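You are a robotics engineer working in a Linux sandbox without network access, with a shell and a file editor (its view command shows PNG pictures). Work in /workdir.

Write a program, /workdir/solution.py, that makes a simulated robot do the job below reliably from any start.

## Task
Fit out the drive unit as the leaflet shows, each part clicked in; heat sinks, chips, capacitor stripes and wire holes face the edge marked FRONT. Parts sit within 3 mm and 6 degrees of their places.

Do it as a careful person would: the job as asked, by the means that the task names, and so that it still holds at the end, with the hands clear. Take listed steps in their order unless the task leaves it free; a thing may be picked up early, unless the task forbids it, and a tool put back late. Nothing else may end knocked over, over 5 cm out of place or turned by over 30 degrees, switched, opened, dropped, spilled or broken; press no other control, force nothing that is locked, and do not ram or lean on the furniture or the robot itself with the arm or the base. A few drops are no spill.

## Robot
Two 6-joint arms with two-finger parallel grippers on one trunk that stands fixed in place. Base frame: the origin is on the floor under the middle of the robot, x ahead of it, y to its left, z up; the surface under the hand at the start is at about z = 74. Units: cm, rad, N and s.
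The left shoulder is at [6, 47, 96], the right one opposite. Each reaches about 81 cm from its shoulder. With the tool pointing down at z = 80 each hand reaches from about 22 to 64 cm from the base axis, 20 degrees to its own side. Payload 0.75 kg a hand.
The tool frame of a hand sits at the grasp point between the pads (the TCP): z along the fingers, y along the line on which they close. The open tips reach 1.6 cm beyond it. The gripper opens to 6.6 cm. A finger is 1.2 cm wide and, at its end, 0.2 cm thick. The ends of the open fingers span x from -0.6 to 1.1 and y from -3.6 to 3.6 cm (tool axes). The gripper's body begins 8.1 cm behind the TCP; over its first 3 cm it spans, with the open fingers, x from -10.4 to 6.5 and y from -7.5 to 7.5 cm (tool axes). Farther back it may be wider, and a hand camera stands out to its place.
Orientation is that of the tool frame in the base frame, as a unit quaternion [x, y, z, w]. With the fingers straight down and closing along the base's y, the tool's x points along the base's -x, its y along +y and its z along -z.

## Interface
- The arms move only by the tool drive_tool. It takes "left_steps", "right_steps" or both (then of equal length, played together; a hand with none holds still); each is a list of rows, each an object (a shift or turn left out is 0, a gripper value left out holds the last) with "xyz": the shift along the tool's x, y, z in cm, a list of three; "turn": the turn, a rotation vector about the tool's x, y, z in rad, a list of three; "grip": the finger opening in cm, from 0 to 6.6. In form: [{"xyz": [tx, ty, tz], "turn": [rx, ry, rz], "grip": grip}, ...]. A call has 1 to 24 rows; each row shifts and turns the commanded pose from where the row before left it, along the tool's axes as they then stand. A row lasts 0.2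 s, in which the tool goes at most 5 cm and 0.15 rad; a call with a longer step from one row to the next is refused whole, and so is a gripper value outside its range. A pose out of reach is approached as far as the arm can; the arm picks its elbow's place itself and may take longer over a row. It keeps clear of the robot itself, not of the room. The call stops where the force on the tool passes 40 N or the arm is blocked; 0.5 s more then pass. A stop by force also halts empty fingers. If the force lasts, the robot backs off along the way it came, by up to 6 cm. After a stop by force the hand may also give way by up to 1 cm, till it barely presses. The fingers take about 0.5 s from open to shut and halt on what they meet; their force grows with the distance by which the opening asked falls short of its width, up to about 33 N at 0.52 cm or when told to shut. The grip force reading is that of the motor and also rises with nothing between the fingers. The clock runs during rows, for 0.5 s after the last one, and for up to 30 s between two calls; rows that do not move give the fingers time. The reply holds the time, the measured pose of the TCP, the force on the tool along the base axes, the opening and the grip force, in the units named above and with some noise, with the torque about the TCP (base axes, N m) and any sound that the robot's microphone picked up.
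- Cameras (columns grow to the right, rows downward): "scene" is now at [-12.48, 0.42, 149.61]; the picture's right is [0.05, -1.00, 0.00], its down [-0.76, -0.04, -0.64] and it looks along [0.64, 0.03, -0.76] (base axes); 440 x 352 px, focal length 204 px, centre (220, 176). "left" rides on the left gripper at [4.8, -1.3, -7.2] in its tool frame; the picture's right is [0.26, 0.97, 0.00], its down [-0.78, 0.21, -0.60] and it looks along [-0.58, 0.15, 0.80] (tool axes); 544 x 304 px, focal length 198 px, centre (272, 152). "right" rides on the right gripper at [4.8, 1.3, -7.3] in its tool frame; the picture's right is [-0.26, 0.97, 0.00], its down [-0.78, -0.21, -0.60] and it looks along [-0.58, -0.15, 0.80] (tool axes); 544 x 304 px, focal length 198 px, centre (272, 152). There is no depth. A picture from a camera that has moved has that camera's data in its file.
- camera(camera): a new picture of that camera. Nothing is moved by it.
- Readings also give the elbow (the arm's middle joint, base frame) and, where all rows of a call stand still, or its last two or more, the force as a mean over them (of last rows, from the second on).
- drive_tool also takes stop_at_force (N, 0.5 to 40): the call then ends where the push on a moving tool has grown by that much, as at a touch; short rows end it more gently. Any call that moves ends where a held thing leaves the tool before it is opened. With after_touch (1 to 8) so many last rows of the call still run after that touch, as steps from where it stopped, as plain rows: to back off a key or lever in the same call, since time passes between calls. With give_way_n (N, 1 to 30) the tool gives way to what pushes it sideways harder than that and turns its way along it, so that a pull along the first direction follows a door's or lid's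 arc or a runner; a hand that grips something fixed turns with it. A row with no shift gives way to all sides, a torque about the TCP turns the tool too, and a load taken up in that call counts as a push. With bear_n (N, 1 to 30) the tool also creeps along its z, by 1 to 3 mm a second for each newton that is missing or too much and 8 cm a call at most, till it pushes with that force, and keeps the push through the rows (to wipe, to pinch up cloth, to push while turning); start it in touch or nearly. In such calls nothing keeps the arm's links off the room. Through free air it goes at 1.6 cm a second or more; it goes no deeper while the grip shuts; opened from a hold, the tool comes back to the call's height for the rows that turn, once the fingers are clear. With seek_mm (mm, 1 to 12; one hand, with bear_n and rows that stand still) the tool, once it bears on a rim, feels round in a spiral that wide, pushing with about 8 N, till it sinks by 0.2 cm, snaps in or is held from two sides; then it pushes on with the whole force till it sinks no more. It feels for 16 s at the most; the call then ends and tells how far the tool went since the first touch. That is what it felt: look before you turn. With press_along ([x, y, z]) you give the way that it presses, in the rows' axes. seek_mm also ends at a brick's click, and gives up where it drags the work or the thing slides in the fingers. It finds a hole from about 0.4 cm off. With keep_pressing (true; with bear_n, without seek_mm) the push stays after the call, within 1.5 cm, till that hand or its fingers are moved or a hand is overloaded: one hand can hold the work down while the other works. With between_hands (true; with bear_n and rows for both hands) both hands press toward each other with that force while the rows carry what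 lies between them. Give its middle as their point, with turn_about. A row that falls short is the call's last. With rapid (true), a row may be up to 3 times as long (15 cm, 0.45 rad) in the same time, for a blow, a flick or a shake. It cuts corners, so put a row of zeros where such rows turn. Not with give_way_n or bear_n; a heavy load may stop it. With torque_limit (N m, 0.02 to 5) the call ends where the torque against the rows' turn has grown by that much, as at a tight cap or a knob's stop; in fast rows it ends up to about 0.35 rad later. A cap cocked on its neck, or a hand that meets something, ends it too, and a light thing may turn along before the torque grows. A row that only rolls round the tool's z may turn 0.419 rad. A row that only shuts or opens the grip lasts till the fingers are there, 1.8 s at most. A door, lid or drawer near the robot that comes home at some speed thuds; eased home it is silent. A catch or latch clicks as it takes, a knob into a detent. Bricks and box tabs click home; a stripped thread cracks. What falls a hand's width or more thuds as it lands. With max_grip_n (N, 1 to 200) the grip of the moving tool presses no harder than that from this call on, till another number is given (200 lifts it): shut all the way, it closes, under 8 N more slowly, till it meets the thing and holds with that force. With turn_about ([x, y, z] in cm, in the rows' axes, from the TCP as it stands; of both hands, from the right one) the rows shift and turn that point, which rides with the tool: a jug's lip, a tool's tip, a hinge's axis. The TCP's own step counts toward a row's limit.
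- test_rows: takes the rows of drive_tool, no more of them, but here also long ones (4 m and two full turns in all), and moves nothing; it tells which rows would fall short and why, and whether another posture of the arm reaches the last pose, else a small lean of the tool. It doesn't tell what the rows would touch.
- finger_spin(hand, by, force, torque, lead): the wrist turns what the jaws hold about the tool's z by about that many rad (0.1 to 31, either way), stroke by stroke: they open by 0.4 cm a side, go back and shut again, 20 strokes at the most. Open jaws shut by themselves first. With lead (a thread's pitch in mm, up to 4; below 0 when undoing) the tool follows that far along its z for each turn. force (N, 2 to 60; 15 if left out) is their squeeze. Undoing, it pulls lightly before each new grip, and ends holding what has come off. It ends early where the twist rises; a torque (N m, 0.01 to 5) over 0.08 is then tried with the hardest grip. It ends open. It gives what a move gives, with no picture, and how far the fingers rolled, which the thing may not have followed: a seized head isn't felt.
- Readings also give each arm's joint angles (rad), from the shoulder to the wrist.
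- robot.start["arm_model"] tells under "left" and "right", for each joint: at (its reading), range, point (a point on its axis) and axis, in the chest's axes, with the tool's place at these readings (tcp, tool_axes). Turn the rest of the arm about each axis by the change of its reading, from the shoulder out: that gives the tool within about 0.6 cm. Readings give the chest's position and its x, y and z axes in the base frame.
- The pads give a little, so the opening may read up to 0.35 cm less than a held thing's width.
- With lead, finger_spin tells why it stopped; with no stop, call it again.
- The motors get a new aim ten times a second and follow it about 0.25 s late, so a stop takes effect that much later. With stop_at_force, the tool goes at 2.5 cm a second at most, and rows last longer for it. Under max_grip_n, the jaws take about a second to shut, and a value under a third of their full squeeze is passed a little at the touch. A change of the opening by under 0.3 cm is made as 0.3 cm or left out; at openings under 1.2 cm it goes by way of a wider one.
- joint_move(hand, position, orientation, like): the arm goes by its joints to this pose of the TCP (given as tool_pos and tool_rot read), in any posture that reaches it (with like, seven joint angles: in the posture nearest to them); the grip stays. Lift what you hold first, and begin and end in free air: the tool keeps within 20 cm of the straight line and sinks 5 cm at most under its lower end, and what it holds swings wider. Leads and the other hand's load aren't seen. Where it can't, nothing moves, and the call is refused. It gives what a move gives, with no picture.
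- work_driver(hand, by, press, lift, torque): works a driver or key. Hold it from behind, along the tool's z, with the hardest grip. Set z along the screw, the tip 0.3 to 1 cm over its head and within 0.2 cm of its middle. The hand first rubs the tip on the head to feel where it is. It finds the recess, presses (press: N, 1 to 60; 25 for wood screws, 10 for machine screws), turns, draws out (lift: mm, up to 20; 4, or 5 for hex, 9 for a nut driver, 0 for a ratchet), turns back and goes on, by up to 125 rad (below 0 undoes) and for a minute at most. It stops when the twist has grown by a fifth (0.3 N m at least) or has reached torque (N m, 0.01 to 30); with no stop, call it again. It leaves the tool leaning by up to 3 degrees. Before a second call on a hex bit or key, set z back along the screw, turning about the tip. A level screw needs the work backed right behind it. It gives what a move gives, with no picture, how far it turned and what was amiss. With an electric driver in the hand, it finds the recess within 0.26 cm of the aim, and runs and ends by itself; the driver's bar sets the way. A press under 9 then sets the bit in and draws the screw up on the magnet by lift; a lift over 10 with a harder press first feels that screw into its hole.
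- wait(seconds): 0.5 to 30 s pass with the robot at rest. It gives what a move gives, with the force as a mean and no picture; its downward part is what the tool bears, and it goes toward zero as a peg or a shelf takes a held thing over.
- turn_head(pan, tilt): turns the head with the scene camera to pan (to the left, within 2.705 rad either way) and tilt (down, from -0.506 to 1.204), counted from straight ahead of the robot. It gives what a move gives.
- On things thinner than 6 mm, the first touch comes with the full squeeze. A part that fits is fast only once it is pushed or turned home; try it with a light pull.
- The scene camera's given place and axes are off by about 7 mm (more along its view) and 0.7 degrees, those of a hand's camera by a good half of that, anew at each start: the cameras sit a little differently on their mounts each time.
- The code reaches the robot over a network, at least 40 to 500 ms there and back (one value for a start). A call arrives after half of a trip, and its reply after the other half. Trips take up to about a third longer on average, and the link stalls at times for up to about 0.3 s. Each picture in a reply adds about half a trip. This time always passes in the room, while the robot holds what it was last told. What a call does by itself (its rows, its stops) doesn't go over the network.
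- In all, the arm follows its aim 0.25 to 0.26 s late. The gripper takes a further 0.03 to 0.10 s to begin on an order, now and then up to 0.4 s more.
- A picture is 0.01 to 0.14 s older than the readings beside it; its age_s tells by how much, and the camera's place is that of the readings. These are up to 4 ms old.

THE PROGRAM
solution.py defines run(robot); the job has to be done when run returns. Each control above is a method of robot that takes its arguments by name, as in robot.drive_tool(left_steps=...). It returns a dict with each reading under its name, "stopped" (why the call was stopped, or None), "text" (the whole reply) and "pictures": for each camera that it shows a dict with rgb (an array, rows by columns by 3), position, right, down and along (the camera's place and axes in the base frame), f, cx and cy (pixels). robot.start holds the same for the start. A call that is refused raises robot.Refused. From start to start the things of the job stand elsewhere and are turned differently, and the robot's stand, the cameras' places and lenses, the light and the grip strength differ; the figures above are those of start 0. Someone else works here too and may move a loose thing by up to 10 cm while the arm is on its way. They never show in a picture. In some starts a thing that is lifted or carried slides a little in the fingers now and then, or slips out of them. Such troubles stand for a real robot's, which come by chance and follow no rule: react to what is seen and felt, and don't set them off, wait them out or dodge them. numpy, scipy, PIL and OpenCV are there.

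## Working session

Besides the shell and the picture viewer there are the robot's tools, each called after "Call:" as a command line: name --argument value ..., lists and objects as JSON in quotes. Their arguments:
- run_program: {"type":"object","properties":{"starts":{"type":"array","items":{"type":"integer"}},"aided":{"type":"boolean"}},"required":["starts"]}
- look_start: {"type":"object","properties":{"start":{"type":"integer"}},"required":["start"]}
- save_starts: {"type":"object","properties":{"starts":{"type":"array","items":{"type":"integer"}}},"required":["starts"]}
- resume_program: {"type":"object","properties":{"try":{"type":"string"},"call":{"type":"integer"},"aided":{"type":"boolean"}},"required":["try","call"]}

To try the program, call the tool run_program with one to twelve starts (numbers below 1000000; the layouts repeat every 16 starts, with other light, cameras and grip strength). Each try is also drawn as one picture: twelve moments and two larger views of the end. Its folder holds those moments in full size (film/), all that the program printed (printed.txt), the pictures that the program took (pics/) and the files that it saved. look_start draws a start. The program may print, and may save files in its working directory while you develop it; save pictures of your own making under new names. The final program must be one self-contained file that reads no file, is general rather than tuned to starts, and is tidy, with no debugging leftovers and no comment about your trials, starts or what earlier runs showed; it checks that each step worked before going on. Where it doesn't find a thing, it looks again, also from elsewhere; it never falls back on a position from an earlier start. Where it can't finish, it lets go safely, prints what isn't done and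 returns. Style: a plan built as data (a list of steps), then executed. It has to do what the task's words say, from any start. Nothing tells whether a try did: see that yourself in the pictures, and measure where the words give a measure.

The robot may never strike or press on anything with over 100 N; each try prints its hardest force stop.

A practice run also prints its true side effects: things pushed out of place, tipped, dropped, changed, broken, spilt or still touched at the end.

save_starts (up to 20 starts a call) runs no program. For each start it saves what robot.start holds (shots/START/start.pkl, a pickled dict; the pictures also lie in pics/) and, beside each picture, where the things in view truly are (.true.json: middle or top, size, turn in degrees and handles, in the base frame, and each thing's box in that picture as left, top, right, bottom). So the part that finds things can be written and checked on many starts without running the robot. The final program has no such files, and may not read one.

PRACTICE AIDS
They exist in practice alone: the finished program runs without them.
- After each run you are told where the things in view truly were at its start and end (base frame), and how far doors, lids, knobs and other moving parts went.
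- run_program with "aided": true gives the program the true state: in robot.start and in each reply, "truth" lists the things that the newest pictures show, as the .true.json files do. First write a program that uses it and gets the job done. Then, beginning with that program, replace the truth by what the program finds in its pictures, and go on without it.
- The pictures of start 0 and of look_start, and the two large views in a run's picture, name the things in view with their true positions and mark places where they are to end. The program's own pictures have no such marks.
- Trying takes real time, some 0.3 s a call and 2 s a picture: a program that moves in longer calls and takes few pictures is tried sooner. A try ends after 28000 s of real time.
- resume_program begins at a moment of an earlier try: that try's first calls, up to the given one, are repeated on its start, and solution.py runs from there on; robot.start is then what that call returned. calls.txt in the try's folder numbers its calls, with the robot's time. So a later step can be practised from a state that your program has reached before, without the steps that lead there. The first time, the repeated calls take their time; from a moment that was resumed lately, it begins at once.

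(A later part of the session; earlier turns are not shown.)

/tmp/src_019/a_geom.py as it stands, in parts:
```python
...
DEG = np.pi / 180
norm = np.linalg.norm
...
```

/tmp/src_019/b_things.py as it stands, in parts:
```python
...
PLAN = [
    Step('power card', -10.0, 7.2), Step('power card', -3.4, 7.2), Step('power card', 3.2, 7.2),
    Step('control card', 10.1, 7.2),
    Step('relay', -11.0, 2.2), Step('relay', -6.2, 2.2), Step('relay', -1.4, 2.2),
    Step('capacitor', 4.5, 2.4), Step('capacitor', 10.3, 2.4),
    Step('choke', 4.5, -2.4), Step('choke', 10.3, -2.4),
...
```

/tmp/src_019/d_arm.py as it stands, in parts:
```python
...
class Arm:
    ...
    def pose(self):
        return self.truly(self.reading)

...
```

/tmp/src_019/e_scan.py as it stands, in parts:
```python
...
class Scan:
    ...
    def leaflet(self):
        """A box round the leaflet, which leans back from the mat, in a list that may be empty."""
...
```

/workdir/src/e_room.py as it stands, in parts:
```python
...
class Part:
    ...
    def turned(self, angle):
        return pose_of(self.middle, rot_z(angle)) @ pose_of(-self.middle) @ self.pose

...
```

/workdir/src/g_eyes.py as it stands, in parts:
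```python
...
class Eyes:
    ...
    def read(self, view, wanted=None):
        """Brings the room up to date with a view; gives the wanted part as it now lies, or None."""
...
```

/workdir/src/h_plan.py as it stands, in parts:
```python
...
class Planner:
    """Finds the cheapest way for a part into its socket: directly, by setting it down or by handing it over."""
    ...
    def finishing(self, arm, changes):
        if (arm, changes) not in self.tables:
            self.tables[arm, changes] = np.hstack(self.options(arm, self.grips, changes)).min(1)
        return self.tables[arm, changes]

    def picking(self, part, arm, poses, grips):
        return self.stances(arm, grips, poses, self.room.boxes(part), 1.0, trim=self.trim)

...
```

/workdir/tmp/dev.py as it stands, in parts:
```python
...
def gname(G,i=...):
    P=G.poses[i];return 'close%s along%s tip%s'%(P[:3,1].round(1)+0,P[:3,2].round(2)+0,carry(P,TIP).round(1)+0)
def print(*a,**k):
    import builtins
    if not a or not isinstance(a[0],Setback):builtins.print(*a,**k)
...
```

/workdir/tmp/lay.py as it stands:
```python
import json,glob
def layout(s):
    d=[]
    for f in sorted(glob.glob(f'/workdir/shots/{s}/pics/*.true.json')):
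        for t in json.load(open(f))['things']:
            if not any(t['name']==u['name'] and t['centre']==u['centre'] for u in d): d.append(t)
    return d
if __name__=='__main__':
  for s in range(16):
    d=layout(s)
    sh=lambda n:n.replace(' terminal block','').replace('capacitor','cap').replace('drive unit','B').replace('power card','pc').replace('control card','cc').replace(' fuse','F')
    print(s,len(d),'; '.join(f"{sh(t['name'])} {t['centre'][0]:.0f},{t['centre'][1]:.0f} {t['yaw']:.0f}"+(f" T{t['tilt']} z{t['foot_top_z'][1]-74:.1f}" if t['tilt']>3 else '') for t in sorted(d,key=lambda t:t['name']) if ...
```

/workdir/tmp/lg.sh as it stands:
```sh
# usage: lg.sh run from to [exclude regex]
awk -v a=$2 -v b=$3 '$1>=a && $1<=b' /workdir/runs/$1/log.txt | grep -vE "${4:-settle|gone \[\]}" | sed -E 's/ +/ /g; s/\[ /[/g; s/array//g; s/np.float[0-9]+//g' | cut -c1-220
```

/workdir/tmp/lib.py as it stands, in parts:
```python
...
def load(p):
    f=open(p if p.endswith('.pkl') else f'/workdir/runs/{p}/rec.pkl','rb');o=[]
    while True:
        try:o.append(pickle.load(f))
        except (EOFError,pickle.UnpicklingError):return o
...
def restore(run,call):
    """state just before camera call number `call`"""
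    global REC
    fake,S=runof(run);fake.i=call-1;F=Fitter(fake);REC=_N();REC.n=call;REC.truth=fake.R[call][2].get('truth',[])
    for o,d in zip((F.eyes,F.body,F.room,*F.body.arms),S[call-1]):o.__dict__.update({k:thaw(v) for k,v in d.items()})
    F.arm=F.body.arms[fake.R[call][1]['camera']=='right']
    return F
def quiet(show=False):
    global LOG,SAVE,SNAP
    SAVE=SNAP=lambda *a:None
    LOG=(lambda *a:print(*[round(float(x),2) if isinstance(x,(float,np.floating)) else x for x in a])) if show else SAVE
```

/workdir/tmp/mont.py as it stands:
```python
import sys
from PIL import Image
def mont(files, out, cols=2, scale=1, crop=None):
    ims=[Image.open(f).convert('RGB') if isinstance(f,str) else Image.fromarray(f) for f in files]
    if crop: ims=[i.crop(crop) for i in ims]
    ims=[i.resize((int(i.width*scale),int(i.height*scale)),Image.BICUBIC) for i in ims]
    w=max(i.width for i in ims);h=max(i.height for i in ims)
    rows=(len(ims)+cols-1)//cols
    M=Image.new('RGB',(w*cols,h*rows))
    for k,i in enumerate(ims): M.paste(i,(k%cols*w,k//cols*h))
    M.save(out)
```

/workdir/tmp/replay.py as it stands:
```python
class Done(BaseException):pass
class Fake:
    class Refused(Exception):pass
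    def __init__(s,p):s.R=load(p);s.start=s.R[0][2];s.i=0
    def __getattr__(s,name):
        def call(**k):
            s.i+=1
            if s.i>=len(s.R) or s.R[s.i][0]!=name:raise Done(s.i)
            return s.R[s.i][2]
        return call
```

Call:
run_program --starts '[34,35,38,41,44,45,47,40,37,32,46,42]' --aided true

```text
start 34: the program ran to its end; ended at 1376 s after 945 calls; force stops 0; side effects: none; picture: runs/019_start34/film.png
truly, at the start (base frame, cm): drive unit middle [49.1, -5.0, 76.0], turned -90.0 degrees; power card middle [57.5, 32.0, 77.0], turned -90.0 degrees; power card middle [57.5, 25.0, 77.0], turned -90.0 degrees; power card middle [57.5, 18.0, 77.0], turned -90.0 degrees; control card middle [52.0, 22.0, 77.0], turned -90.0 degrees; relay middle [71.4, 17.4, 75.8], turned 91.0 degrees; relay middle [76.5, 28.6, 75.8], turned -70.0 degrees; relay middle [35.8, 14.5, 74.9], turned -175.0 degrees; capacitor middle [59.3, -22.5, 76.0], turned -161.0 degrees; capacitor middle [49.0, -23.9, 76.0], turned -56.0 degrees; choke middle [48.0, -38.2, 75.2], turned -149.0 degrees; choke middle [58.4, -36.5, 75.2], turned -146.0 degrees; blue fuse middle [31.8, 30.7, 74.4], turned 59.0 degrees; red fuse middle [29.7, 3.4, 74.4], turned 102.0 degrees; yellow fuse middle [48.3, 43.0, 74.4], turned -34.0 degrees; three-way terminal block middle [64.0, -19.4, 75.3], turned -162.0 degrees
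truly, at the end (base frame, cm): drive unit middle [48.9, -4.8, 76.0], turned -89.0 degrees; power card middle [55.4, -1.4, 79.3], turned -89.0 degrees; power card middle [55.4, -8.0, 79.3], turned -90.0 degrees; power card middle [55.3, 5.2, 79.3], turned -89.0 degrees; control card middle [55.8, -14.9, 79.2], turned -90.0 degrees; relay middle [50.8, 1.4, 78.4], turned 89.0 degrees; relay middle [50.9, -3.4, 78.4], turned -91.0 degrees; relay middle [50.8, 6.2, 78.4], turned -88.0 degrees; capacitor middle [51.2, -15.1, 78.7], turned -91.0 degrees; capacitor middle [51.1, -9.3, 78.7], turned -89.0 degrees; choke middle [46.3, -9.4, 77.9], turned 91.0 degrees; choke middle [46.4, -15.2, 77.9], turned 91.0 degrees; blue fuse middle [46.1, 6.1, 78.3], turned 90.0 degrees; red fuse middle [46.1, 1.3, 78.3], turned -89.0 degrees; yellow fuse middle [46.2, -3.5, 78.3], turned 89.0 degrees; three-way terminal block middle [41.4, 5.9, 78.0], turned -90.0 degrees
All parts are clicked in.

start 35: the program ran to its end; ended at 1400 s after 952 calls; force stops 0; side effects: none; picture: runs/019_start35/film.png
truly, at the start (base frame, cm): drive unit middle [48.0, 2.0, 76.0], turned -4.0 degrees; power card middle [57.5, 32.0, 77.0], turned -90.0 degrees; power card middle [57.5, 25.0, 77.0], turned -90.0 degrees; power card middle [57.5, 18.0, 77.0], turned -90.0 degrees; control card middle [52.0, 22.0, 77.0], turned -90.0 degrees; relay middle [67.4, 38.7, 75.8], turned -154.0 degrees; relay middle [55.6, 38.8, 74.9], turned 141.0 degrees; relay middle [48.8, -12.2, 75.8], turned 28.0 degrees; capacitor middle [48.5, -21.7, 76.0], turned -79.0 degrees; capacitor middle [64.8, -28.2, 76.0], turned -121.0 degrees; choke middle [38.2, -33.0, 75.2],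 turned -49.0 degrees; choke middle [48.5, -35.3, 75.2], turned 28.0 degrees; blue fuse middle [32.0, 21.7, 74.4], turned 124.0 degrees; red fuse middle [62.4, 20.5, 74.4], turned -142.0 degrees; yellow fuse middle [74.9, 31.4, 74.4], turned -31.0 degrees; three-way terminal block middle [54.0, -18.1, 75.3], turned 42.0 degrees
truly, at the end (base frame, cm): drive unit middle [48.0, 2.0, 76.0], turned -4.0 degrees; power card middle [38.4, 9.1, 79.2], turned -4.0 degrees; power card middle [45.0, 8.8, 79.3], turned -4.0 degrees; power card middle [51.6, 8.3, 79.3], turned -3.0 degrees; relay middle [41.9, 4.4, 78.4], turned 177.0 degrees; relay middle [46.7, 4.1, 78.4], turned -5.0 degrees; relay middle [37.2, 4.7, 78.5], turned -4.0 degrees; capacitor middle [52.6, 3.9, 78.7], turned -2.0 degrees; capacitor middle [58.4, 3.5, 78.7], turned -6.0 degrees; choke middle [52.3, -0.9, 77.9], turned 87.0 degrees; choke middle [58.1, -1.3, 77.9], turned 86.0 degrees; blue fuse middle [36.8, 0.0, 78.3], turned -4.0 degrees; red fuse middle [41.6, -0.3, 78.3], turned -4.0 degrees; yellow fuse middle [46.4, -0.6, 78.3], turned -4.0 degrees; three-way terminal block middle [36.8, -4.7, 78.0], turned -4.0 degrees; five-way terminal block middle [43.5, -5.2, 78.0], turned -4.0 degrees
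All parts are clicked in.

start 38: the program ran to its end; ended at 1161 s after 798 calls; force stops 0; side effects: none; picture: runs/019_start38/film.png
truly, at the start (base frame, cm): drive unit middle [50.8, -2.8, 76.0], turned -165.0 degrees; power card middle [57.5, 32.0, 77.0], turned -90.0 degrees; power card middle [57.5, 25.0, 77.0], turned -90.0 degrees; power card middle [57.5, 18.0, 77.0], turned -90.0 degrees; control card middle [52.0, 22.0, 77.0], turned -90.0 degrees; relay middle [36.3, 33.9, 75.8], turned -149.0 degrees; relay middle [62.0, 33.9, 75.8], turned -131.0 degrees; relay middle [51.3, 38.9, 74.9], turned -107.0 degrees; capacitor middle [56.2, -30.4, 76.0], turned -76.0 degrees; capacitor middle [48.0, -38.3, 76.0], turned -96.0 degrees; choke middle [38.1, -21.2, 75.2], turned 52.0 degrees; choke middle [71.7, -31.2, 75.2], turned -82.0 degrees; blue fuse middle [29.0, 19.6, 74.4], turned -156.0 degrees; red fuse middle [71.4, 25.2, 74.4], turned 84.0 degrees; yellow fuse middle [66.3, 16.1, 74.4], turned -75.0 degrees; three-way terminal block middle [40.0, -27.6, 75.3], turned -131.0 degrees
truly, at the end (base frame, cm): drive unit middle [43.5, -3.8, 76.0], turned -163.0 degrees; power card middle [54.9, -7.1, 79.3], turned -163.0 degrees; power card middle [48.7, -9.1, 79.3], turned -162.0 degrees; power card middle [42.4, -10.9, 79.2], turned -163.0 degrees; control card middle [35.9, -13.3, 79.2], turned -163.0 degrees; relay middle [54.6, -2.5, 78.4], turned 19.0 degrees; relay middle [50.1, -3.9, 78.4], turned -162.0 degrees; relay middle [45.5, -5.3, 78.4], turned -163.0 degrees; capacitor middle [34.3, -9.0, 78.7], turned -164.0 degrees; capacitor middle [39.9, -7.3, 78.7], turned -160.0 degrees; choke middle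 [38.5, -2.7, 77.9], turned -163.0 degrees; choke middle [32.9, -4.4, 77.9], turned 18.0 degrees; blue fuse middle [53.3, 2.0, 78.3], turned 18.0 degrees; three-way terminal block middle [51.7, 6.4, 78.0], turned -163.0 degrees; five-way terminal block middle [45.2, 4.4, 78.0], turned -163.0 degrees; four-way terminal block middle [32.8, 0.6, 78.0], turned -163.0 degrees
All parts are clicked in.

start 41: the program ran to its end; ended at 1233 s after 757 calls; force stops 0; side effects: none; picture: runs/019_start41/film.png
truly, at the start (base frame, cm): drive unit middle [54.0, 0.5, 76.0], turned -89.0 degrees; power card middle [52.5, 37.0, 77.0], turned -90.0 degrees; power card middle [52.5, 30.0, 77.0], turned -90.0 degrees; power card middle [52.5, 23.0, 77.0], turned -90.0 degrees; control card middle [47.0, 27.0, 77.0], turned -90.0 degrees; relay middle [68.8, 39.5, 75.8], turned 172.0 degrees; relay middle [35.8, 11.7, 75.8], turned -173.0 degrees; relay middle [43.6, 18.2, 76.2], turned 102.0 degrees; capacitor middle [34.3, -12.7, 76.0], turned -45.0 degrees; capacitor middle [56.7, -18.5, 76.0], turned -69.0 degrees; choke middle [57.4, -23.4, 75.2], turned 2.0 degrees; choke middle [26.9, -3.5, 75.2], turned -1.0 degrees; blue fuse middle [26.9, 10.2, 74.4], turned 130.0 degrees; red fuse middle [57.1, 24.9, 75.6], turned 0.0 degrees; yellow fuse middle [34.7, 2.4, 74.4], turned 129.0 degrees; three-way terminal block middle [29.9, -39.0, 75.3], turned -114.0 degrees
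truly, at the end (base frame, cm): drive unit middle [54.0, 0.5, 76.0], turned -89.0 degrees; power card middle [60.5, -2.6, 79.2], turned -89.0 degrees; power card middle [60.4, 10.6, 79.3], turned -89.0 degrees; power card middle [60.4, 4.0, 79.3], turned -90.0 degrees; control card middle [60.9, -9.6, 79.3], turned -90.0 degrees; relay middle [56.0, 1.9, 78.4], turned 91.0 degrees; relay middle [55.9, 6.7, 78.4], turned 90.0 degrees; relay middle [55.9, 11.5, 78.4], turned -90.0 degrees; capacitor middle [56.3, -9.8, 78.7], turned -92.0 degrees; capacitor middle [56.2, -4.0, 78.7], turned -91.0 degrees; choke middle [51.5, -9.8, 77.9], turned -90.0 degrees; choke middle [51.4, -4.0, 77.9], turned 180.0 degrees; red fuse middle [51.2, 6.7, 78.3], turned -88.0 degrees; yellow fuse middle [51.3, 1.9, 78.3], turned 89.0 degrees; three-way terminal block middle [46.5, 11.2, 78.0], turned -89.0 degrees; five-way terminal block middle [46.5, 4.4, 78.0], turned -89.0 degrees
All parts are clicked in.

start 44: the program ran to its end; ended at 1486 s after 1086 calls; force stops 0; side effects: none; picture: runs/019_start44/film.png
truly, at the start (base frame, cm): drive unit middle [44.1, -5.0, 76.0], turned -90.0 degrees; power card middle [52.5, 32.0, 77.0], turned -90.0 degrees; power card middle [52.5, 25.0, 77.0], turned -90.0 degrees; power card middle [52.5, 18.0, 77.0], turned -90.0 degrees; control card middle [47.0, 22.0, 77.0], turned -90.0 degrees; relay middle [46.8, 39.1, 75.4], turned -159.0 degrees; relay middle [30.9, 26.2, 75.8], turned 123.0 degrees; relay middle [57.8, -1.2, 75.8], turned 21.0 degrees; capacitor middle [34.8, -25.4, 76.0], turned 11.0 degrees; capacitor middle [43.6, -35.6, 76.0], turned -5.0 degrees; choke middle [63.3, -28.0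, 75.2], turned 24.0 degrees; choke middle [56.6, -35.6, 75.2], turned -25.0 degrees; red fuse middle [60.1, 33.0, 74.4], turned 24.0 degrees; yellow fuse middle [29.8, 8.4, 74.4], turned 159.0 degrees; three-way terminal block middle [62.7, -36.3, 75.3], turned 101.0 degrees; five-way terminal block middle [42.0, -25.2, 75.3], turned 3.0 degrees
truly, at the end (base frame, cm): drive unit middle [43.7, -5.0, 76.0], turned -91.0 degrees; power card middle [50.2, -8.2, 79.3], turned -90.0 degrees; power card middle [50.3, 4.9, 79.2], turned -90.0 degrees; power card middle [50.3, -1.6, 79.3], turned -91.0 degrees; control card middle [50.4, -15.2, 79.2], turned -90.0 degrees; relay middle [45.8, 1.2, 78.4], turned 88.0 degrees; relay middle [45.8, 6.0, 78.4], turned -91.0 degrees; relay middle [45.7, -3.6, 78.4], turned 89.0 degrees; capacitor middle [45.8, -15.3, 78.7], turned -90.0 degrees; capacitor middle [45.9, -9.5, 78.7], turned -90.0 degrees; choke middle [41.0, -15.3, 77.9], turned -91.0 degrees; choke middle [41.1, -9.5, 77.9], turned 179.0 degrees; blue fuse middle [41.1, 6.0, 78.3], turned 89.0 degrees; red fuse middle [41.1, 1.2, 78.3], turned -91.0 degrees; yellow fuse middle [41.0, -3.6, 78.3], turned 89.0 degrees; five-way terminal block middle [36.4, -0.9, 78.0], turned -90.0 degrees
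All parts are clicked in.

start 45: the program ran to its end; ended at 1379 s after 788 calls; force stops 0; side effects: none; picture: runs/019_start45/film.png
truly, at the start (base frame, cm): drive unit middle [50.9, -1.0, 76.0], turned -88.0 degrees; power card middle [57.5, 37.0, 77.0], turned -90.0 degrees; power card middle [57.5, 30.0, 77.0], turned -90.0 degrees; power card middle [57.5, 23.0, 77.0], turned -90.0 degrees; control card middle [52.0, 27.0, 77.0], turned -90.0 degrees; relay middle [64.5, 39.3, 75.8], turned -55.0 degrees; relay middle [45.0, 15.4, 75.4], turned 149.0 degrees; relay middle [35.9, 12.4, 75.8], turned -170.0 degrees; capacitor middle [51.7, -19.5, 76.0], turned 113.0 degrees; capacitor middle [56.3, -29.2, 76.0], turned -40.0 degrees; choke middle [38.6, -19.2, 75.2], turned 109.0 degrees; choke middle [47.2, -26.3, 75.2], turned -67.0 degrees; blue fuse middle [32.2, 44.3, 74.4], turned 154.0 degrees; red fuse middle [34.9, 30.0, 74.4], turned -175.0 degrees; yellow fuse middle [30.5, 22.9, 74.4], turned 41.0 degrees; three-way terminal block middle [63.3, -37.6, 75.3], turned -97.0 degrees
truly, at the end (base frame, cm): drive unit middle [50.9, -1.0, 76.0], turned -88.0 degrees; power card middle [57.0, 9.3, 79.3], turned -87.0 degrees; power card middle [57.3, 2.7, 79.2], turned -87.0 degrees; power card middle [57.5, -3.9, 79.3], turned -88.0 degrees; control card middle [58.2, -10.8, 79.3], turned -88.0 degrees; relay middle [52.6, 5.3, 78.4], turned -87.0 degrees; relay middle [52.8, 0.5, 78.5], turned -88.0 degrees; relay middle [52.4, 10.1, 78.4], turned 92.0 degrees; capacitor middle [53.5, -11.2, 78.7], turned -88.0 degrees; capacitor middle [53.3, -5.4, 78.7], turned -88.0 degrees; choke middle [48.7, -11.4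, 77.9], turned 92.0 degrees; choke middle [48.5, -5.6, 77.9], turned 92.0 degrees; blue fuse middle [47.7, 9.9, 78.3], turned 91.0 degrees; red fuse middle [47.9, 5.1, 78.3], turned 91.0 degrees; three-way terminal block middle [43.1, 9.5, 78.0], turned -88.0 degrees; five-way terminal block middle [43.3, 2.7, 78.0], turned -88.0 degrees
All parts are clicked in.

start 47: the program ran to its end; ended at 2461 s after 1418 calls; force stops 0; side effects: none; picture: runs/019_start47/film.png
truly, at the start (base frame, cm): drive unit middle [39.1, -5.0, 76.0], turned -90.0 degrees; power card middle [47.5, 32.0, 77.0], turned -90.0 degrees; power card middle [47.5, 25.0, 77.0], turned -90.0 degrees; power card middle [47.5, 18.0, 77.0], turned -90.0 degrees; control card middle [42.0, 22.0, 77.0], turned -90.0 degrees; relay middle [53.9, 11.1, 75.8], turned -36.0 degrees; relay middle [45.4, 45.5, 75.8], turned -34.0 degrees; relay middle [27.5, 12.3, 75.8], turned -136.0 degrees; capacitor middle [53.8, -21.7, 76.0], turned 103.0 degrees; capacitor middle [29.7, -34.7, 76.0], turned -83.0 degrees; choke middle [41.2, -49.5, 75.2], turned -139.0 degrees; choke middle [55.9, -30.9, 75.2], turned -18.0 degrees; blue fuse middle [55.0, 6.0, 74.4], turned 94.0 degrees; yellow fuse middle [25.7, 0.7, 74.4], turned -142.0 degrees; five-way terminal block middle [56.2, -13.7, 75.3], turned -62.0 degrees; four-way terminal block middle [45.7, -37.0, 75.3], turned 175.0 degrees
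truly, at the end (base frame, cm): drive unit middle [39.0, -5.0, 76.0], turned -90.0 degrees; power card middle [45.6, 5.0, 79.3], turned -90.0 degrees; power card middle [45.6, -8.2, 79.3], turned -89.0 degrees; power card middle [45.5, -1.6, 79.3], turned -90.0 degrees; control card middle [45.9, -15.1, 79.3], turned -91.0 degrees; relay middle [41.0, 6.0, 78.4], turned 90.0 degrees; capacitor middle [41.2, -9.5, 78.7], turned -90.0 degrees; capacitor middle [41.2, -15.3, 78.7], turned -90.0 degrees; choke middle [36.4, -9.5, 77.9], turned 90.0 degrees; choke middle [36.4, -15.3, 77.9], turned -90.0 degrees; red fuse middle [36.3, 1.2, 78.3], turned -90.0 degrees; yellow fuse middle [36.3, -3.6, 78.3], turned -90.0 degrees; three-way terminal block middle [31.6, 5.8, 78.0], turned -91.0 degrees; five-way terminal block middle [31.6, -1.0, 78.0], turned -90.0 degrees; four-way terminal block middle [31.6, -14.0, 78.0], turned -90.0 degrees
Not clicked in: blue fuse

start 40: the program ran to its end; ended at 1538 s after 1088 calls; force stops 0; side effects: none; picture: runs/019_start40/film.png
truly, at the start (base frame, cm): drive unit middle [48.4, -9.9, 76.0], turned 2.0 degrees; power card middle [52.5, 32.0, 77.0], turned -90.0 degrees; power card middle [52.5, 25.0, 77.0], turned -90.0 degrees; power card middle [52.5, 18.0, 77.0], turned -90.0 degrees; control card middle [47.0, 22.0, 77.0], turned -90.0 degrees; relay middle [60.1, 9.2, 75.8], turned 55.0 degrees; relay middle [67.5, 31.7, 75.8], turned -20.0 degrees; relay middle [60.0, 14.9, 75.8], turned -163.0 degrees; capacitor middle [52.1, -29.0, 76.0], turned -139.0 degrees; capacitor middle [44.4, -32.5, 76.0], turned -93.0 degrees; choke middle [40.2, -24.3, 75.2], turned 55.0 degrees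; choke middle [67.6, -33.8, 75.2], turned 156.0 degrees; blue fuse middle [42.2, 6.2, 74.4], turned -161.0 degrees; red fuse middle [26.4, 16.0, 74.4], turned -142.0 degrees; yellow fuse middle [50.7, 6.0, 74.4], turned -71.0 degrees; three-way terminal block middle [26.1, -9.2, 75.3], turned 123.0 degrees
truly, at the end (base frame, cm): drive unit middle [47.5, -10.5, 76.0], turned 2.0 degrees; power card middle [50.4, -3.9, 79.3], turned 3.0 degrees; power card middle [43.9, -4.2, 79.3], turned 2.0 degrees; power card middle [37.2, -4.4, 79.3], turned 3.0 degrees; relay middle [41.2, -8.7, 78.5], turned 3.0 degrees; relay middle [46.0, -8.6, 78.4], turned -178.0 degrees; relay middle [36.4, -9.0, 78.4], turned -178.0 degrees; capacitor middle [51.9, -8.2, 78.7], turned 0.0 degrees; capacitor middle [57.7, -7.9, 78.7], turned 1.0 degrees; choke middle [52.1, -13.0, 77.9], turned 2.0 degrees; choke middle [57.9, -12.7, 77.9], turned -178.0 degrees; blue fuse middle [36.6, -13.6, 78.3], turned 3.0 degrees; red fuse middle [41.4, -13.5, 78.3], turned 2.0 degrees; yellow fuse middle [46.2, -13.3, 78.3], turned 2.0 degrees; three-way terminal block middle [37.0, -18.3, 78.0], turned 2.0 degrees; five-way terminal block middle [43.8, -18.1, 78.0], turned 3.0 degrees
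All parts are clicked in.

start 37: the program ran to its end; ended at 1295 s after 796 calls; force stops 0; side effects: none; picture: runs/019_start37/film.png
truly, at the start (base frame, cm): drive unit middle [45.3, -4.8, 76.0], turned -90.0 degrees; power card middle [52.5, 32.0, 77.0], turned -90.0 degrees; power card middle [52.5, 25.0, 77.0], turned -90.0 degrees; power card middle [52.5, 18.0, 77.0], turned -90.0 degrees; control card middle [47.0, 22.0, 77.0], turned -90.0 degrees; relay middle [60.1, 12.5, 75.8], turned 99.0 degrees; relay middle [60.9, -8.3, 75.8], turned 100.0 degrees; relay middle [37.8, 11.4, 75.4], turned 1.0 degrees; capacitor middle [49.3, -25.3, 76.0], turned -153.0 degrees; capacitor middle [44.7, -44.5, 76.0], turned -95.0 degrees; choke middle [27.2, -6.1, 75.2], turned -158.0 degrees; choke middle [41.7, -27.4, 75.2], turned 94.0 degrees; blue fuse middle [58.8, 22.5, 74.4], turned -7.0 degrees; red fuse middle [49.1, 44.2, 74.4], turned -48.0 degrees; yellow fuse middle [66.4, 26.5, 74.4], turned -20.0 degrees; three-way terminal block middle [53.3, -32.9, 75.3], turned 142.0 degrees
truly, at the end (base frame, cm): drive unit middle [40.4, -7.5, 76.0], turned -88.0 degrees; power card middle [47.0, -10.5, 79.3], turned -88.0 degrees; power card middle [46.6, 2.7, 79.3], turned -88.0 degrees; power card middle [46.8, -3.9, 79.3], turned -87.0 degrees; control card middle [47.5, -17.4, 79.3], turned -88.0 degrees; relay middle [42.1, 3.5, 78.5], turned 92.0 degrees; relay middle [42.2, -1.3, 78.4], turned 93.0 degrees; relay middle [42.4, -6.1, 78.5], turned 92.0 degrees; capacitor middle [42.7, -12.0, 78.7], turned -87.0 degrees; capacitor middle [42.9, -17.8, 78.7], turned -88.0 degrees; choke middle [38.1, -17.9, 77.9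], turned -178.0 degrees; choke middle [37.9, -12.1, 77.9], turned 2.0 degrees; blue fuse middle [37.3, 3.4, 78.3], turned -88.0 degrees; red fuse middle [37.5, -1.4, 78.3], turned -88.0 degrees; yellow fuse middle [37.7, -6.2, 78.3], turned -88.0 degrees; three-way terminal block middle [32.6, 3.0, 78.0], turned -89.0 degrees
All parts are clicked in.

start 32: the program ran to its end; ended at 1270 s after 875 calls; force stops 0; side effects: none; picture: runs/019_start32/film.png
truly, at the start (base frame, cm): drive unit middle [45.5, -5.2, 76.0], turned 83.0 degrees; power card middle [47.5, 32.0, 77.0], turned -90.0 degrees; power card middle [47.5, 25.0, 77.0], turned -90.0 degrees; power card middle [47.5, 18.0, 77.0], turned -90.0 degrees; control card middle [42.0, 22.0, 77.0], turned -90.0 degrees; relay middle [20.1, 22.7, 75.8], turned 56.0 degrees; relay middle [60.1, 22.6, 75.8], turned -44.0 degrees; relay middle [46.0, 44.2, 75.8], turned 81.0 degrees; capacitor middle [43.1, -25.4, 76.0], turned 152.0 degrees; capacitor middle [31.8, -43.5, 76.0], turned 93.0 degrees; choke middle [39.8, -44.5, 75.2], turned 73.0 degrees; choke middle [47.1, -43.6, 75.2], turned 61.0 degrees; blue fuse middle [24.3, 34.8, 74.4], turned -80.0 degrees; red fuse middle [38.7, 35.4, 75.7], turned 0.0 degrees; yellow fuse middle [60.5, 38.0, 74.4], turned -38.0 degrees; three-way terminal block middle [30.9, -14.5, 75.3], turned -171.0 degrees
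truly, at the end (base frame, cm): drive unit middle [45.5, -5.3, 76.0], turned 83.0 degrees; power card middle [38.7, -7.9, 79.3], turned 84.0 degrees; power card middle [38.0, -14.5, 79.2], turned 84.0 degrees; power card middle [39.4, -1.3, 79.3], turned 83.0 degrees; control card middle [39.9, 5.5, 79.3], turned 83.0 degrees; relay middle [43.4, -6.4, 78.5], turned 83.0 degrees; relay middle [42.8, -11.2, 78.5], turned -96.0 degrees; relay middle [42.3, -16.0, 78.4], turned 84.0 degrees; capacitor middle [43.8, -0.5, 78.7], turned 83.0 degrees; capacitor middle [44.5, 5.2, 78.7], turned 92.0 degrees; choke middle [48.6, -1.1, 77.9], turned 82.0 degrees; choke middle [49.3, 4.7, 77.9], turned 82.0 degrees; blue fuse middle [46.9, -16.5, 78.3], turned 84.0 degrees; red fuse middle [47.5, -11.8, 78.3], turned 83.0 degrees; three-way terminal block middle [51.6, -16.8, 78.0], turned 83.0 degrees; five-way terminal block middle [52.4, -10.1, 78.0], turned 83.0 degrees
All parts are clicked in.

start 46: the program ran to its end; ended at 1425 s after 836 calls; force stops 0; side effects: none; picture: runs/019_start46/film.png
truly, at the start (base frame, cm): drive unit middle [49.7, -3.5, 76.0], turned -85.0 degrees; power card middle [57.5, 32.0, 77.0], turned -90.0 degrees; power card middle [57.5, 25.0, 77.0], turned -90.0 degrees; power card middle [57.5, 18.0, 77.0], turned -90.0 degrees; control card middle [52.0, 22.0, 77.0], turned -90.0 degrees; relay middle [34.2, 40.0, 75.8], turned 94.0 degrees; relay middle [68.1, 25.2, 75.8], turned -105.0 degrees; relay middle [36.3, 21.6, 75.8], turned -141.0 degrees; capacitor middle [46.0, -23.9, 76.0], turned 159.0 degrees; capacitor middle [58.8, -28.9, 76.0], turned -45.0 degrees; choke middle [65.3, -16.0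, 75.2], turned 138.0 degrees; choke middle [41.9, -36.3, 75.2], turned -21.0 degrees; blue fuse middle [42.9, 42.6, 74.4], turned -117.0 degrees; red fuse middle [66.1, 31.8, 74.4], turned -6.0 degrees; yellow fuse middle [49.1, 34.7, 75.7], turned 4.0 degrees; three-way terminal block middle [53.9, -39.2, 75.3], turned 24.0 degrees
truly, at the end (base frame, cm): drive unit middle [49.7, -3.5, 76.0], turned -85.0 degrees; power card middle [55.2, 7.1, 79.3], turned -84.0 degrees; power card middle [55.8, 0.5, 79.3], turned -84.0 degrees; power card middle [56.5, -6.1, 79.3], turned -85.0 degrees; control card middle [57.4, -12.9, 79.2], turned -85.0 degrees; relay middle [50.7, 7.6, 78.5], turned -84.0 degrees; relay middle [51.6, -1.9, 78.5], turned 96.0 degrees; relay middle [51.1, 2.8, 78.5], turned 95.0 degrees; capacitor middle [52.3, -7.8, 78.7], turned -85.0 degrees; capacitor middle [52.8, -13.6, 78.7], turned -85.0 degrees; choke middle [48.1, -14.0, 77.9], turned 96.0 degrees; choke middle [47.5, -8.2, 77.9], turned -175.0 degrees; blue fuse middle [45.9, 7.2, 78.3], turned 95.0 degrees; red fuse middle [46.4, 2.4, 78.3], turned 94.0 degrees; yellow fuse middle [46.9, -2.4, 78.3], turned 95.0 degrees; three-way terminal block middle [41.3, 6.5, 78.0], turned -85.0 degrees
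All parts are clicked in.

start 42: the program ran to its end; ended at 3214 s after 1779 calls; force stops 0; side effects: none; picture: runs/019_start42/film.png
truly, at the start (base frame, cm): drive unit middle [43.3, -4.8, 76.0], turned -108.0 degrees; power card middle [57.5, 32.0, 77.0], turned -90.0 degrees; power card middle [57.5, 25.0, 77.0], turned -90.0 degrees; power card middle [57.5, 18.0, 77.0], turned -90.0 degrees; control card middle [52.0, 22.0, 77.0], turned -90.0 degrees; relay middle [34.5, 42.4, 75.8], turned 84.0 degrees; relay middle [64.5, 23.6, 75.8], turned 78.0 degrees; relay middle [61.0, 8.8, 75.8], turned -180.0 degrees; capacitor middle [67.3, -22.7, 76.0], turned 110.0 degrees; capacitor middle [45.4, -36.4, 76.0], turned 76.0 degrees; choke middle [59.8, -26.7, 75.2], turned 56.0 degrees; choke middle [67.7, -31.1, 75.2], turned 43.0 degrees; blue fuse middle [30.1, 32.3, 74.4], turned -130.0 degrees; red fuse middle [32.3, 15.5, 74.4], turned -52.0 degrees; yellow fuse middle [65.4, 31.8, 74.4], turned 157.0 degrees; three-way terminal block middle [67.3, -15.2, 75.3], turned -180.0 degrees
truly, at the end (base frame, cm): drive unit middle [43.3, -4.9, 76.0], turned -107.0 degrees; power card middle [52.4, 2.8, 79.2], turned -108.0 degrees; power card middle [48.4, -9.9, 79.4], turned -108.0 degrees; power card middle [50.5, -3.5, 79.2], turned -107.0 degrees; control card middle [46.8, -16.6, 79.3], turned -108.0 degrees; relay middle [48.5, 5.0, 78.5], turned -107.0 degrees; relay middle [47.0, 0.5, 78.4], turned 72.0 degrees; relay middle [45.6, -4.1, 78.4], turned 73.0 degrees; capacitor middle [42.3, -15.3, 78.7], turned -108.0 degrees; capacitor middle [44.0, -9.8, 78.7], turned -108.0 degrees; choke middle [39.4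, -8.4, 77.9], turned -18.0 degrees; choke middle [37.7, -13.9, 77.9], turned -16.0 degrees; blue fuse middle [44.0, 6.5, 78.3], turned -108.0 degrees; red fuse middle [42.6, 1.9, 78.3], turned 71.0 degrees; yellow fuse middle [41.1, -2.7, 78.3], turned 72.0 degrees; three-way terminal block middle [39.5, 7.7, 78.0], turned -108.0 degrees
Not clicked in: 4-way terminal block
```

```bash
cd /workdir; cat > tmp/sb.sh <<'EOF'
for r in runs/$1_*; do echo == $r; grep -E "SETBACK|END|HIGHER|<<" $r/log.txt | grep -v -E "snap|<< \['stopped" | sed 's/SETBACK //' | cut -c1-110 | uniq -f2 -c | awk '{$3="";print}' | tr '\n' ';'; echo; done
EOF
sh tmp/sb.sh 019
```

```text
== runs/019_start32
1 101  the power card may have slid;1 875  END [] cpu 68.33;
== runs/019_start34
2 286  the relay did not click in;1 352  HIGHER 1.81;1 385  the relay did not click in;1 527  the capacitor did not click in;1 883  the 2-way terminal block may have slid;1 945  END [] cpu 72.14;
== runs/019_start35
1 77  the power card did not click in;2 261  the relay may have slid;1 626  the choke may have slid;1 952  END [] cpu 84.15;
== runs/019_start37
2 66  the power card may have slid;1 177  HIGHER 1.67;1 796  END [] cpu 75.6;
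== runs/019_start38
1 798  END [] cpu 65.67;
== runs/019_start40
1 197  the control card may have slid;1 244  the control card did not click in;1 280  HIGHER 2.07;2 316  the control card did not click in;1 407  the control card may have slid;2 772  the fingers missed the blue fuse;1 879  the fingers missed the yellow fuse;1 1088  END [] cpu 91.39;
== runs/019_start41
1 757  END [] cpu 56.28;
== runs/019_start42
1 592  the yellow fuse did not click in;1 633  the 3-way terminal block may have slid;2 862  no 4-way terminal block is in sight;1 1008  the 4-way terminal block is not where it was;6 1150  no 4-way terminal block is in sight;1 1778  no grip leads from the 4-way terminal block to its socket;1 1779  END ['4-way terminal block'] cpu 228.14;
== runs/019_start44
1 169  the power card did not click in;1 223  the control card may have slid;8 249  the control card did not click in;1 835  the blue fuse did not click in;1 1086  END [] cpu 107.71;
== runs/019_start45
1 702  the 2-way terminal block may have slid;1 788  END [] cpu 58.66;
== runs/019_start46
1 772  the 2-way terminal block may have slid;1 812  the 4-way terminal block may have slid;1 836  END [] cpu 67.97;
== runs/019_start47
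1 325  the capacitor did not click in;1 455  stopped in row 5 (left hand): the held thing left the tool; the commanded pose is now the measured one;9 461  no grip leads from the blue fuse to its socket;1 1418  END ['blue fuse'] cpu 185.45;
```

```bash
cd /workdir && sh tmp/lg.sh 019_start47 425 470 'press|gone \[\]|tray|board' | cut -c1-170; python3 - <<'EOF'
exec(open('/workdir/tmp/lib.py').read())
R=load('019_start47')
for i in range(440,466):
    r=R[i][2];t=[(t['centre'],t['yaw'],t['tilt']) for t in r.get('truth',[]) if t['name']=='blue fuse']
    if t:print(i,R[i][0],r.get('left_finger_gap'),r.get('right_finger_gap'),t)
EOF
```

```text
425 677 hold firm 0.68 1774 loose 0.67 1793 [0. 0.02 0.07 -0.33 0.12 -0.06]
425 677 settle [0.05 0.03 -1.17] [0.19 0.65 0.36]
426 679 settle [-0.01 0.02 0.04] [0.25 0.4 0.28]
426 679 over [0.02 0.01 1.36 -0.39 -0.25 0.28]
435 690 << ['heard: snap']
437 691 SEEN choke True [0.07 -0.02 0.01 -0.08 -0.77 -0.03] lean 0.72 [('true', ([0. , -0.2, 0.1]), 0.0, 0)]
439 695 STEP Step(part='blue fuse', x=-11.0, y=-2.5) cpu 33.33
439 695 plan 2 12.15 pick 0.36 skew 0.0 left close[0. 0. -1.] along[-0.38 -0.92 0. ] tip[0.8 0. 1.6]
443 710 wanted ('blue fuse', 0.9, 2.3, ([0.12, -0.36, -0.09, 1.74, 0.2 , 0.45]), 1)
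443 710 cost 0.36 0.43 sunk 0.46
444 712 settle [0.01 0.04 -0.32] [-0.16 -0.06 -0.1 ]
444 712 settle [0.03 -0.39 -2.58] [-0.16 -0.06 -0.1 ]
445 714 settle [-0.13 0.04 -0.03] [-0.09 0. 0.03]
446 715 settle [-0.14 0.04 -0.02] [-0.11 0.08 -0.3 ]
447 716 settle [0.1 -0.13 -0.04] [0.56 0.6 -0.4 ]
448 718 settle [-0.06 0.04 -0.05] [0.08 0.33 -0.08]
449 719 shut 3.17 3.24 [0.13 -0.09 -0.04 -0.13 0.04 -0.27]
453 724 hold firm 0.75 1780 loose 0.78 1791 [-0. -0.03 -0.01 0.11 0.07 0.34]
453 724 move 1 7.45 56
455 733 << ['stopped in row 5 (left hand): the held thing left the tool; the commanded pose is now the measured one']
455 733 SETBACK stopped in row 5 (left hand): the held thing left the tool; the commanded pose is now the measured one
455 733 look at [53.99 13.71 75. ] 0
457 735 blob [37.6 9.88 77.9 ] None
457 735 look at [39.92 14.29 75.9 ] 0
459 738 look at [72.53 20.06 75.5 ] 0
461 741 blob [73.1 21.25 75.5 ] ('blue fuse', ([73.82, 20.76, 74.25]), 'up', ([0. , 1. , 0.01]), 0.81, 4.1, 1)
461 741 SETBACK no grip leads from the blue fuse to its socket
463 751 look at [53.63 -12.04 75.5 ] 0
465 755 look at [54.22 7.12 75.5 ] 0
468 762 look at [52.24 -6.44 75.5 ] 0
443 camera None None [([55.0, 6.0, 74.4], 94.0, 90)]
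444 drive_tool 4.87 3.49 [([55.0, 6.0, 74.4], 94.0, 90)]
445 drive_tool 4.87 3.49 [([55.0, 6.0, 74.4], 94.0, 90)]
446 drive_tool 4.91 3.49 [([55.0, 6.0, 74.4], 94.0, 90)]
447 drive_tool 4.85 3.49 [([55.0, 6.0, 74.4], 94.0, 90)]
448 drive_tool 4.87 3.49 [([55.0, 6.0, 74.4], 94.0, 90)]
449 drive_tool 3.17 3.49 [([54.9, 6.0, 74.5], 94.0, 90)]
450 drive_tool 3.17 3.49 [([54.5, 6.3, 74.8], 94.0, 91)]
451 drive_tool 3.17 3.49 [([55.0, 6.0, 75.9], 94.0, 90)]
452 drive_tool 3.17 3.49 [([54.9, 5.9, 80.7], 95.0, 89)]
453 camera None None [([54.9, 5.9, 80.7], 95.0, 89)]
454 drive_tool 3.17 3.49 [([53.4, 12.4, 83.5], -58.0, 95)]
455 drive_tool 0.0 3.49 [([73.6, 19.6, 74.4], -123.0, 90)]
456 drive_tool 6.59 3.49 [([73.6, 19.6, 74.4], -123.0, 90)]
457 camera None None [([73.6, 19.6, 74.4], -123.0, 90)]
458 drive_tool 6.59 3.49 [([73.6, 19.6, 74.4], -123.0, 90)]
461 camera None None [([73.6, 19.6, 74.4], -123.0, 90)]
462 drive_tool 6.59 3.49 [([73.6, 19.6, 74.4], -123.0, 90)]
463 camera None None [([73.6, 19.6, 74.4], -123.0, 90)]
464 drive_tool 6.59 6.59 [([73.6, 19.6, 74.4], -123.0, 90)]
465 camera None None [([73.6, 19.6, 74.4], -123.0, 90)]
```

```bash
cd /workdir && cat > tmp/c8.py <<'EOF'
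exec(open('/workdir/tmp/lib.py').read())
quiet()
run,name=sys.argv[1],sys.argv[3]
for n in map(int,sys.argv[2].split(',')):
    F=restore(run,n);step=[s for s in PLAN if s.part==name and s not in F.room.filled][0];pl=Planner(F.body,step);g=pl.grips
    for part in [p for p in F.room.parts if p.name==name]:
      print(n,part.middle,part.sunk,part.pose[:3,:3].T.ravel(),[(p.name,p.middle) for p in F.room.parts if norm(p.middle-part.middle)<8 and p is not part])
      for a in F.body.arms:
        for sk in (0,-18,18,-36,36):
            c=pl.picking(part,a,part.turned(sk*DEG)[None],g)[0]
            if not np.isfinite(c).any():continue
            print(' ',a.name,sk,'pickable',np.isfinite(c).sum(),[round(float((c+pl.finishing(a,k)).min()),1) for k in range(4)])
            for ax in range(3):
                m=np.flatnonzero((np.abs(g.poses[:,ax,1])>0.9)&np.isfinite(c));t=(c+pl.finishing(a,2))[m]
                if len(m) and not sk:i=m[t.argmin()];print('     ',gname(g,i),'pick %.1f own %.1f total %.1f'%(c[i],g.costs[i],t.min()))
    print([(a.name,round(float(pl.finishing(a,0).min()),1)) for a in F.body.arms],F.room.leaflet[0].pose[:3,3])
EOF
python3 tmp/c8.py 019_start47 443,463 'blue fuse'
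```

```text
443 [55.44  6.87 74.43] 0.10810542756540542 [-0.08  1.    0.   -0.01 -0.    1.    1.    0.08  0.01] []
  left 0 pickable 12 [inf, 12.1, 12.1, 12.1]
      close[ 0.  0. -1.] along[-0.38 -0.92  0.  ] tip[0.8 0.  1.6] pick 0.4 own 4.4 total 12.1
  left 18 pickable 13 [inf, 11.7, 11.7, 11.7]
  left -36 pickable 6 [inf, 6.9, 6.9, 6.9]
  left 36 pickable 7 [inf, 11.9, 11.9, 11.9]
[('left', 0.1), ('right', 0.3)] [77.37 -8.24 83.07]Traceback (most recent call last):
  File "/workdir/tmp/c8.py", line 5, in <module>
    F=restore(run,n);step=[s for s in PLAN if s.part==name and s not in F.room.filled][0];pl=Planner(F.body,step);g=pl.grips
  File "<string>", line 42, in restore
KeyError: 462
```

```bash
cd /workdir && python3 tmp/c8.py 019_start47 465 'blue fuse'; sh tmp/lg.sh 019_start42 20 800 'press|settle|gone \[\]|tray|board|hold' | grep -E "way|gone" | cut -c1-150 | head -40; python3 - <<'EOF'
exec(open('/workdir/tmp/lib.py').read())
f=open('runs/019_start42/rec.pkl','rb');last={}
for i in range(1779):
    r=pickle.load(f)[2]
    for t in r.get('truth',[]):
        if 'four' in t['name'] and norm(np.array(t['centre'])-last.get(t['name'],0))>1: last[t['name']]=np.array(t['centre']);print(i,t['centre'],t['yaw'],t['tilt'])
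EOF
```

```text
465 [73.82 20.76 74.43] 0.17393541609041563 [ 0.52  0.85  0.   -0.01  0.    1.    0.85 -0.52  0.01] []
[('left', 0.1), ('right', 0.3)] [77.37 -8.24 83.07]
35 70 blob [67.74 -15.87 75.5 ] ('3-way terminal block', ([67.88, -15.77, 75.14]), 'up', ([1. , -0.01, -0. ]), 0.78, 3.2, 8)
39 76 blob [60.58 -34.91 75.5 ] ('4-way terminal block', ([60.87, -34.88, 74.86]), 'up', ([0.01, 0. , 1. ]), 0.85, 3.3, 4)
39 76 blob [51.98 -25.67 75.5 ] ('5-way terminal block', ([51.9 , -25.76, 75.38]), 'up', ([-0. , 0.02, 1. ]), 0.91, 3.6, 1)
43 83 blob [45.15 -41.71 75.5 ] ('2-way terminal block', ([45.11, -41.67, 75.43]), 'up', ([-0. , 0.01, 1. ]), 0.92, 3.4, 1)
308 508 blob [49.97 -24.14 75.5 ] ('2-way terminal block', ([50.35, -24.53, 75.08]), 'up', ([-0.03, -0. , -1. ]), 0.77, 1.3, 8)
338 557 blob [66.04 -14.66 75.5 ] ('3-way terminal block', ([66.71, -14.81, 75.15]), 'up', ([-0.01, -0.03, 1. ]), 0.87, 1.9, 5)
342 567 blob [58.29 -34.28 75.5 ] ('2-way terminal block', ([58.6 , -34.44, 75.03]), 'up', ([-0.01, -0.01, 1. ]), 0.72, 1.6, 3)
615 1028 STEP Step(part='3-way terminal block', x=-10.8, y=-7.2) cpu 57.81
617 1036 wanted ('4-way terminal block', 0.77, 2.6, ([-1.53, -0.16, 1.25, -0.84, 90.78, -0.65]), 2)
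617 1036 make sure 4-way terminal block [1.0, 0.85]
619 1040 wanted ('4-way terminal block', 0.76, 2.9, ([0.2 , -0.24, -0.51, -0.54, 0.61, -0.29]), 7)
619 1040 make sure 4-way terminal block [1.0, 0.91, 0.91, 0.9, 0.88, 0.86, 0.86]
622 1048 wanted ('3-way terminal block', 0.9, 3.4, ([0.94, 0.11, -0.13, -0.67, -1.17, -0.37]), 1)
625 1056 wanted ('3-way terminal block', 0.73, 3.5, ([-0.29, -0.05, 0.07, 1.51, 2.61, 0.2 ]), 8)
633 1069 SETBACK the 3-way terminal block may have slid
661 1111 SEEN 3-way terminal block True [0.02 0. 0.03 0.79 -0.23 -0.72] lean 40.67 [('true', ([-0.11, -0.21, 0.1 ]), -1.0, 1)]
663 1115 STEP Step(part='5-way terminal block', x=-4.0, y=-7.2) cpu 65.94
665 1120 wanted ('5-way terminal block', 0.88, 3.9, ([-0.69, -0.25, 0.03, -0.88, 1.03, -0.75]), 1)
695 1161 SEEN 5-way terminal block True [-0.01 -0.04 0.07 0.08 0.2 -0.1 ] lean 0.96 []
697 1165 STEP Step(part='2-way terminal block', x=2.5, y=-7.2) cpu 67.38
699 1169 wanted ('2-way terminal block', 0.88, 3.5, ([0.01, 0.23, 0.11, -0.75, 1.45, -0.62]), 1)
724 1204 SEEN 2-way terminal block True [0.02 -0.02 0.05 -0.13 -1.24 -0.41] lean 0.88 []
726 1209 STEP Step(part='4-way terminal block', x=9.0, y=-7.2) cpu 68.56
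728 1212 wanted ('4-way terminal block', 0.77, 1.3, ([-0.9 , 0.16, 2.67, -2.19, -179.64, 0.15]), 3)
728 1212 make sure 4-way terminal block [1.0, 0.99, 0.98]
730 1215 wanted ('4-way terminal block', 0.8, 1.2, ([-0.1 , 0.04, -0.02, 0.32, -0.75, -0.34]), 3)
730 1215 make sure 4-way terminal block [1.0, 0.98, 0.89]
742 1238 blob [48.31 -15.7 77.9 ] ('4-way terminal block', ([48.9 , -14.96, 75.7 ]), 'up', ([-0.23, 0.08, 0.97]), 0.56, 1.2, 1)
746 1243 blob [61.2 -34.86 75.5 ] ('2-way terminal block', ([60.66, -34.7 , 75.61]), 'up', ([0., 0., 1.]), 0.87, 2.3, 1)
781 1310 blob [33.44 -14.98 77.9 ] ('4-way terminal block', ([34.14, -15.44, 76.03]), 'up', ([-0.25, 0.95, 0.21]), 0.63, 1.5, 3)
```

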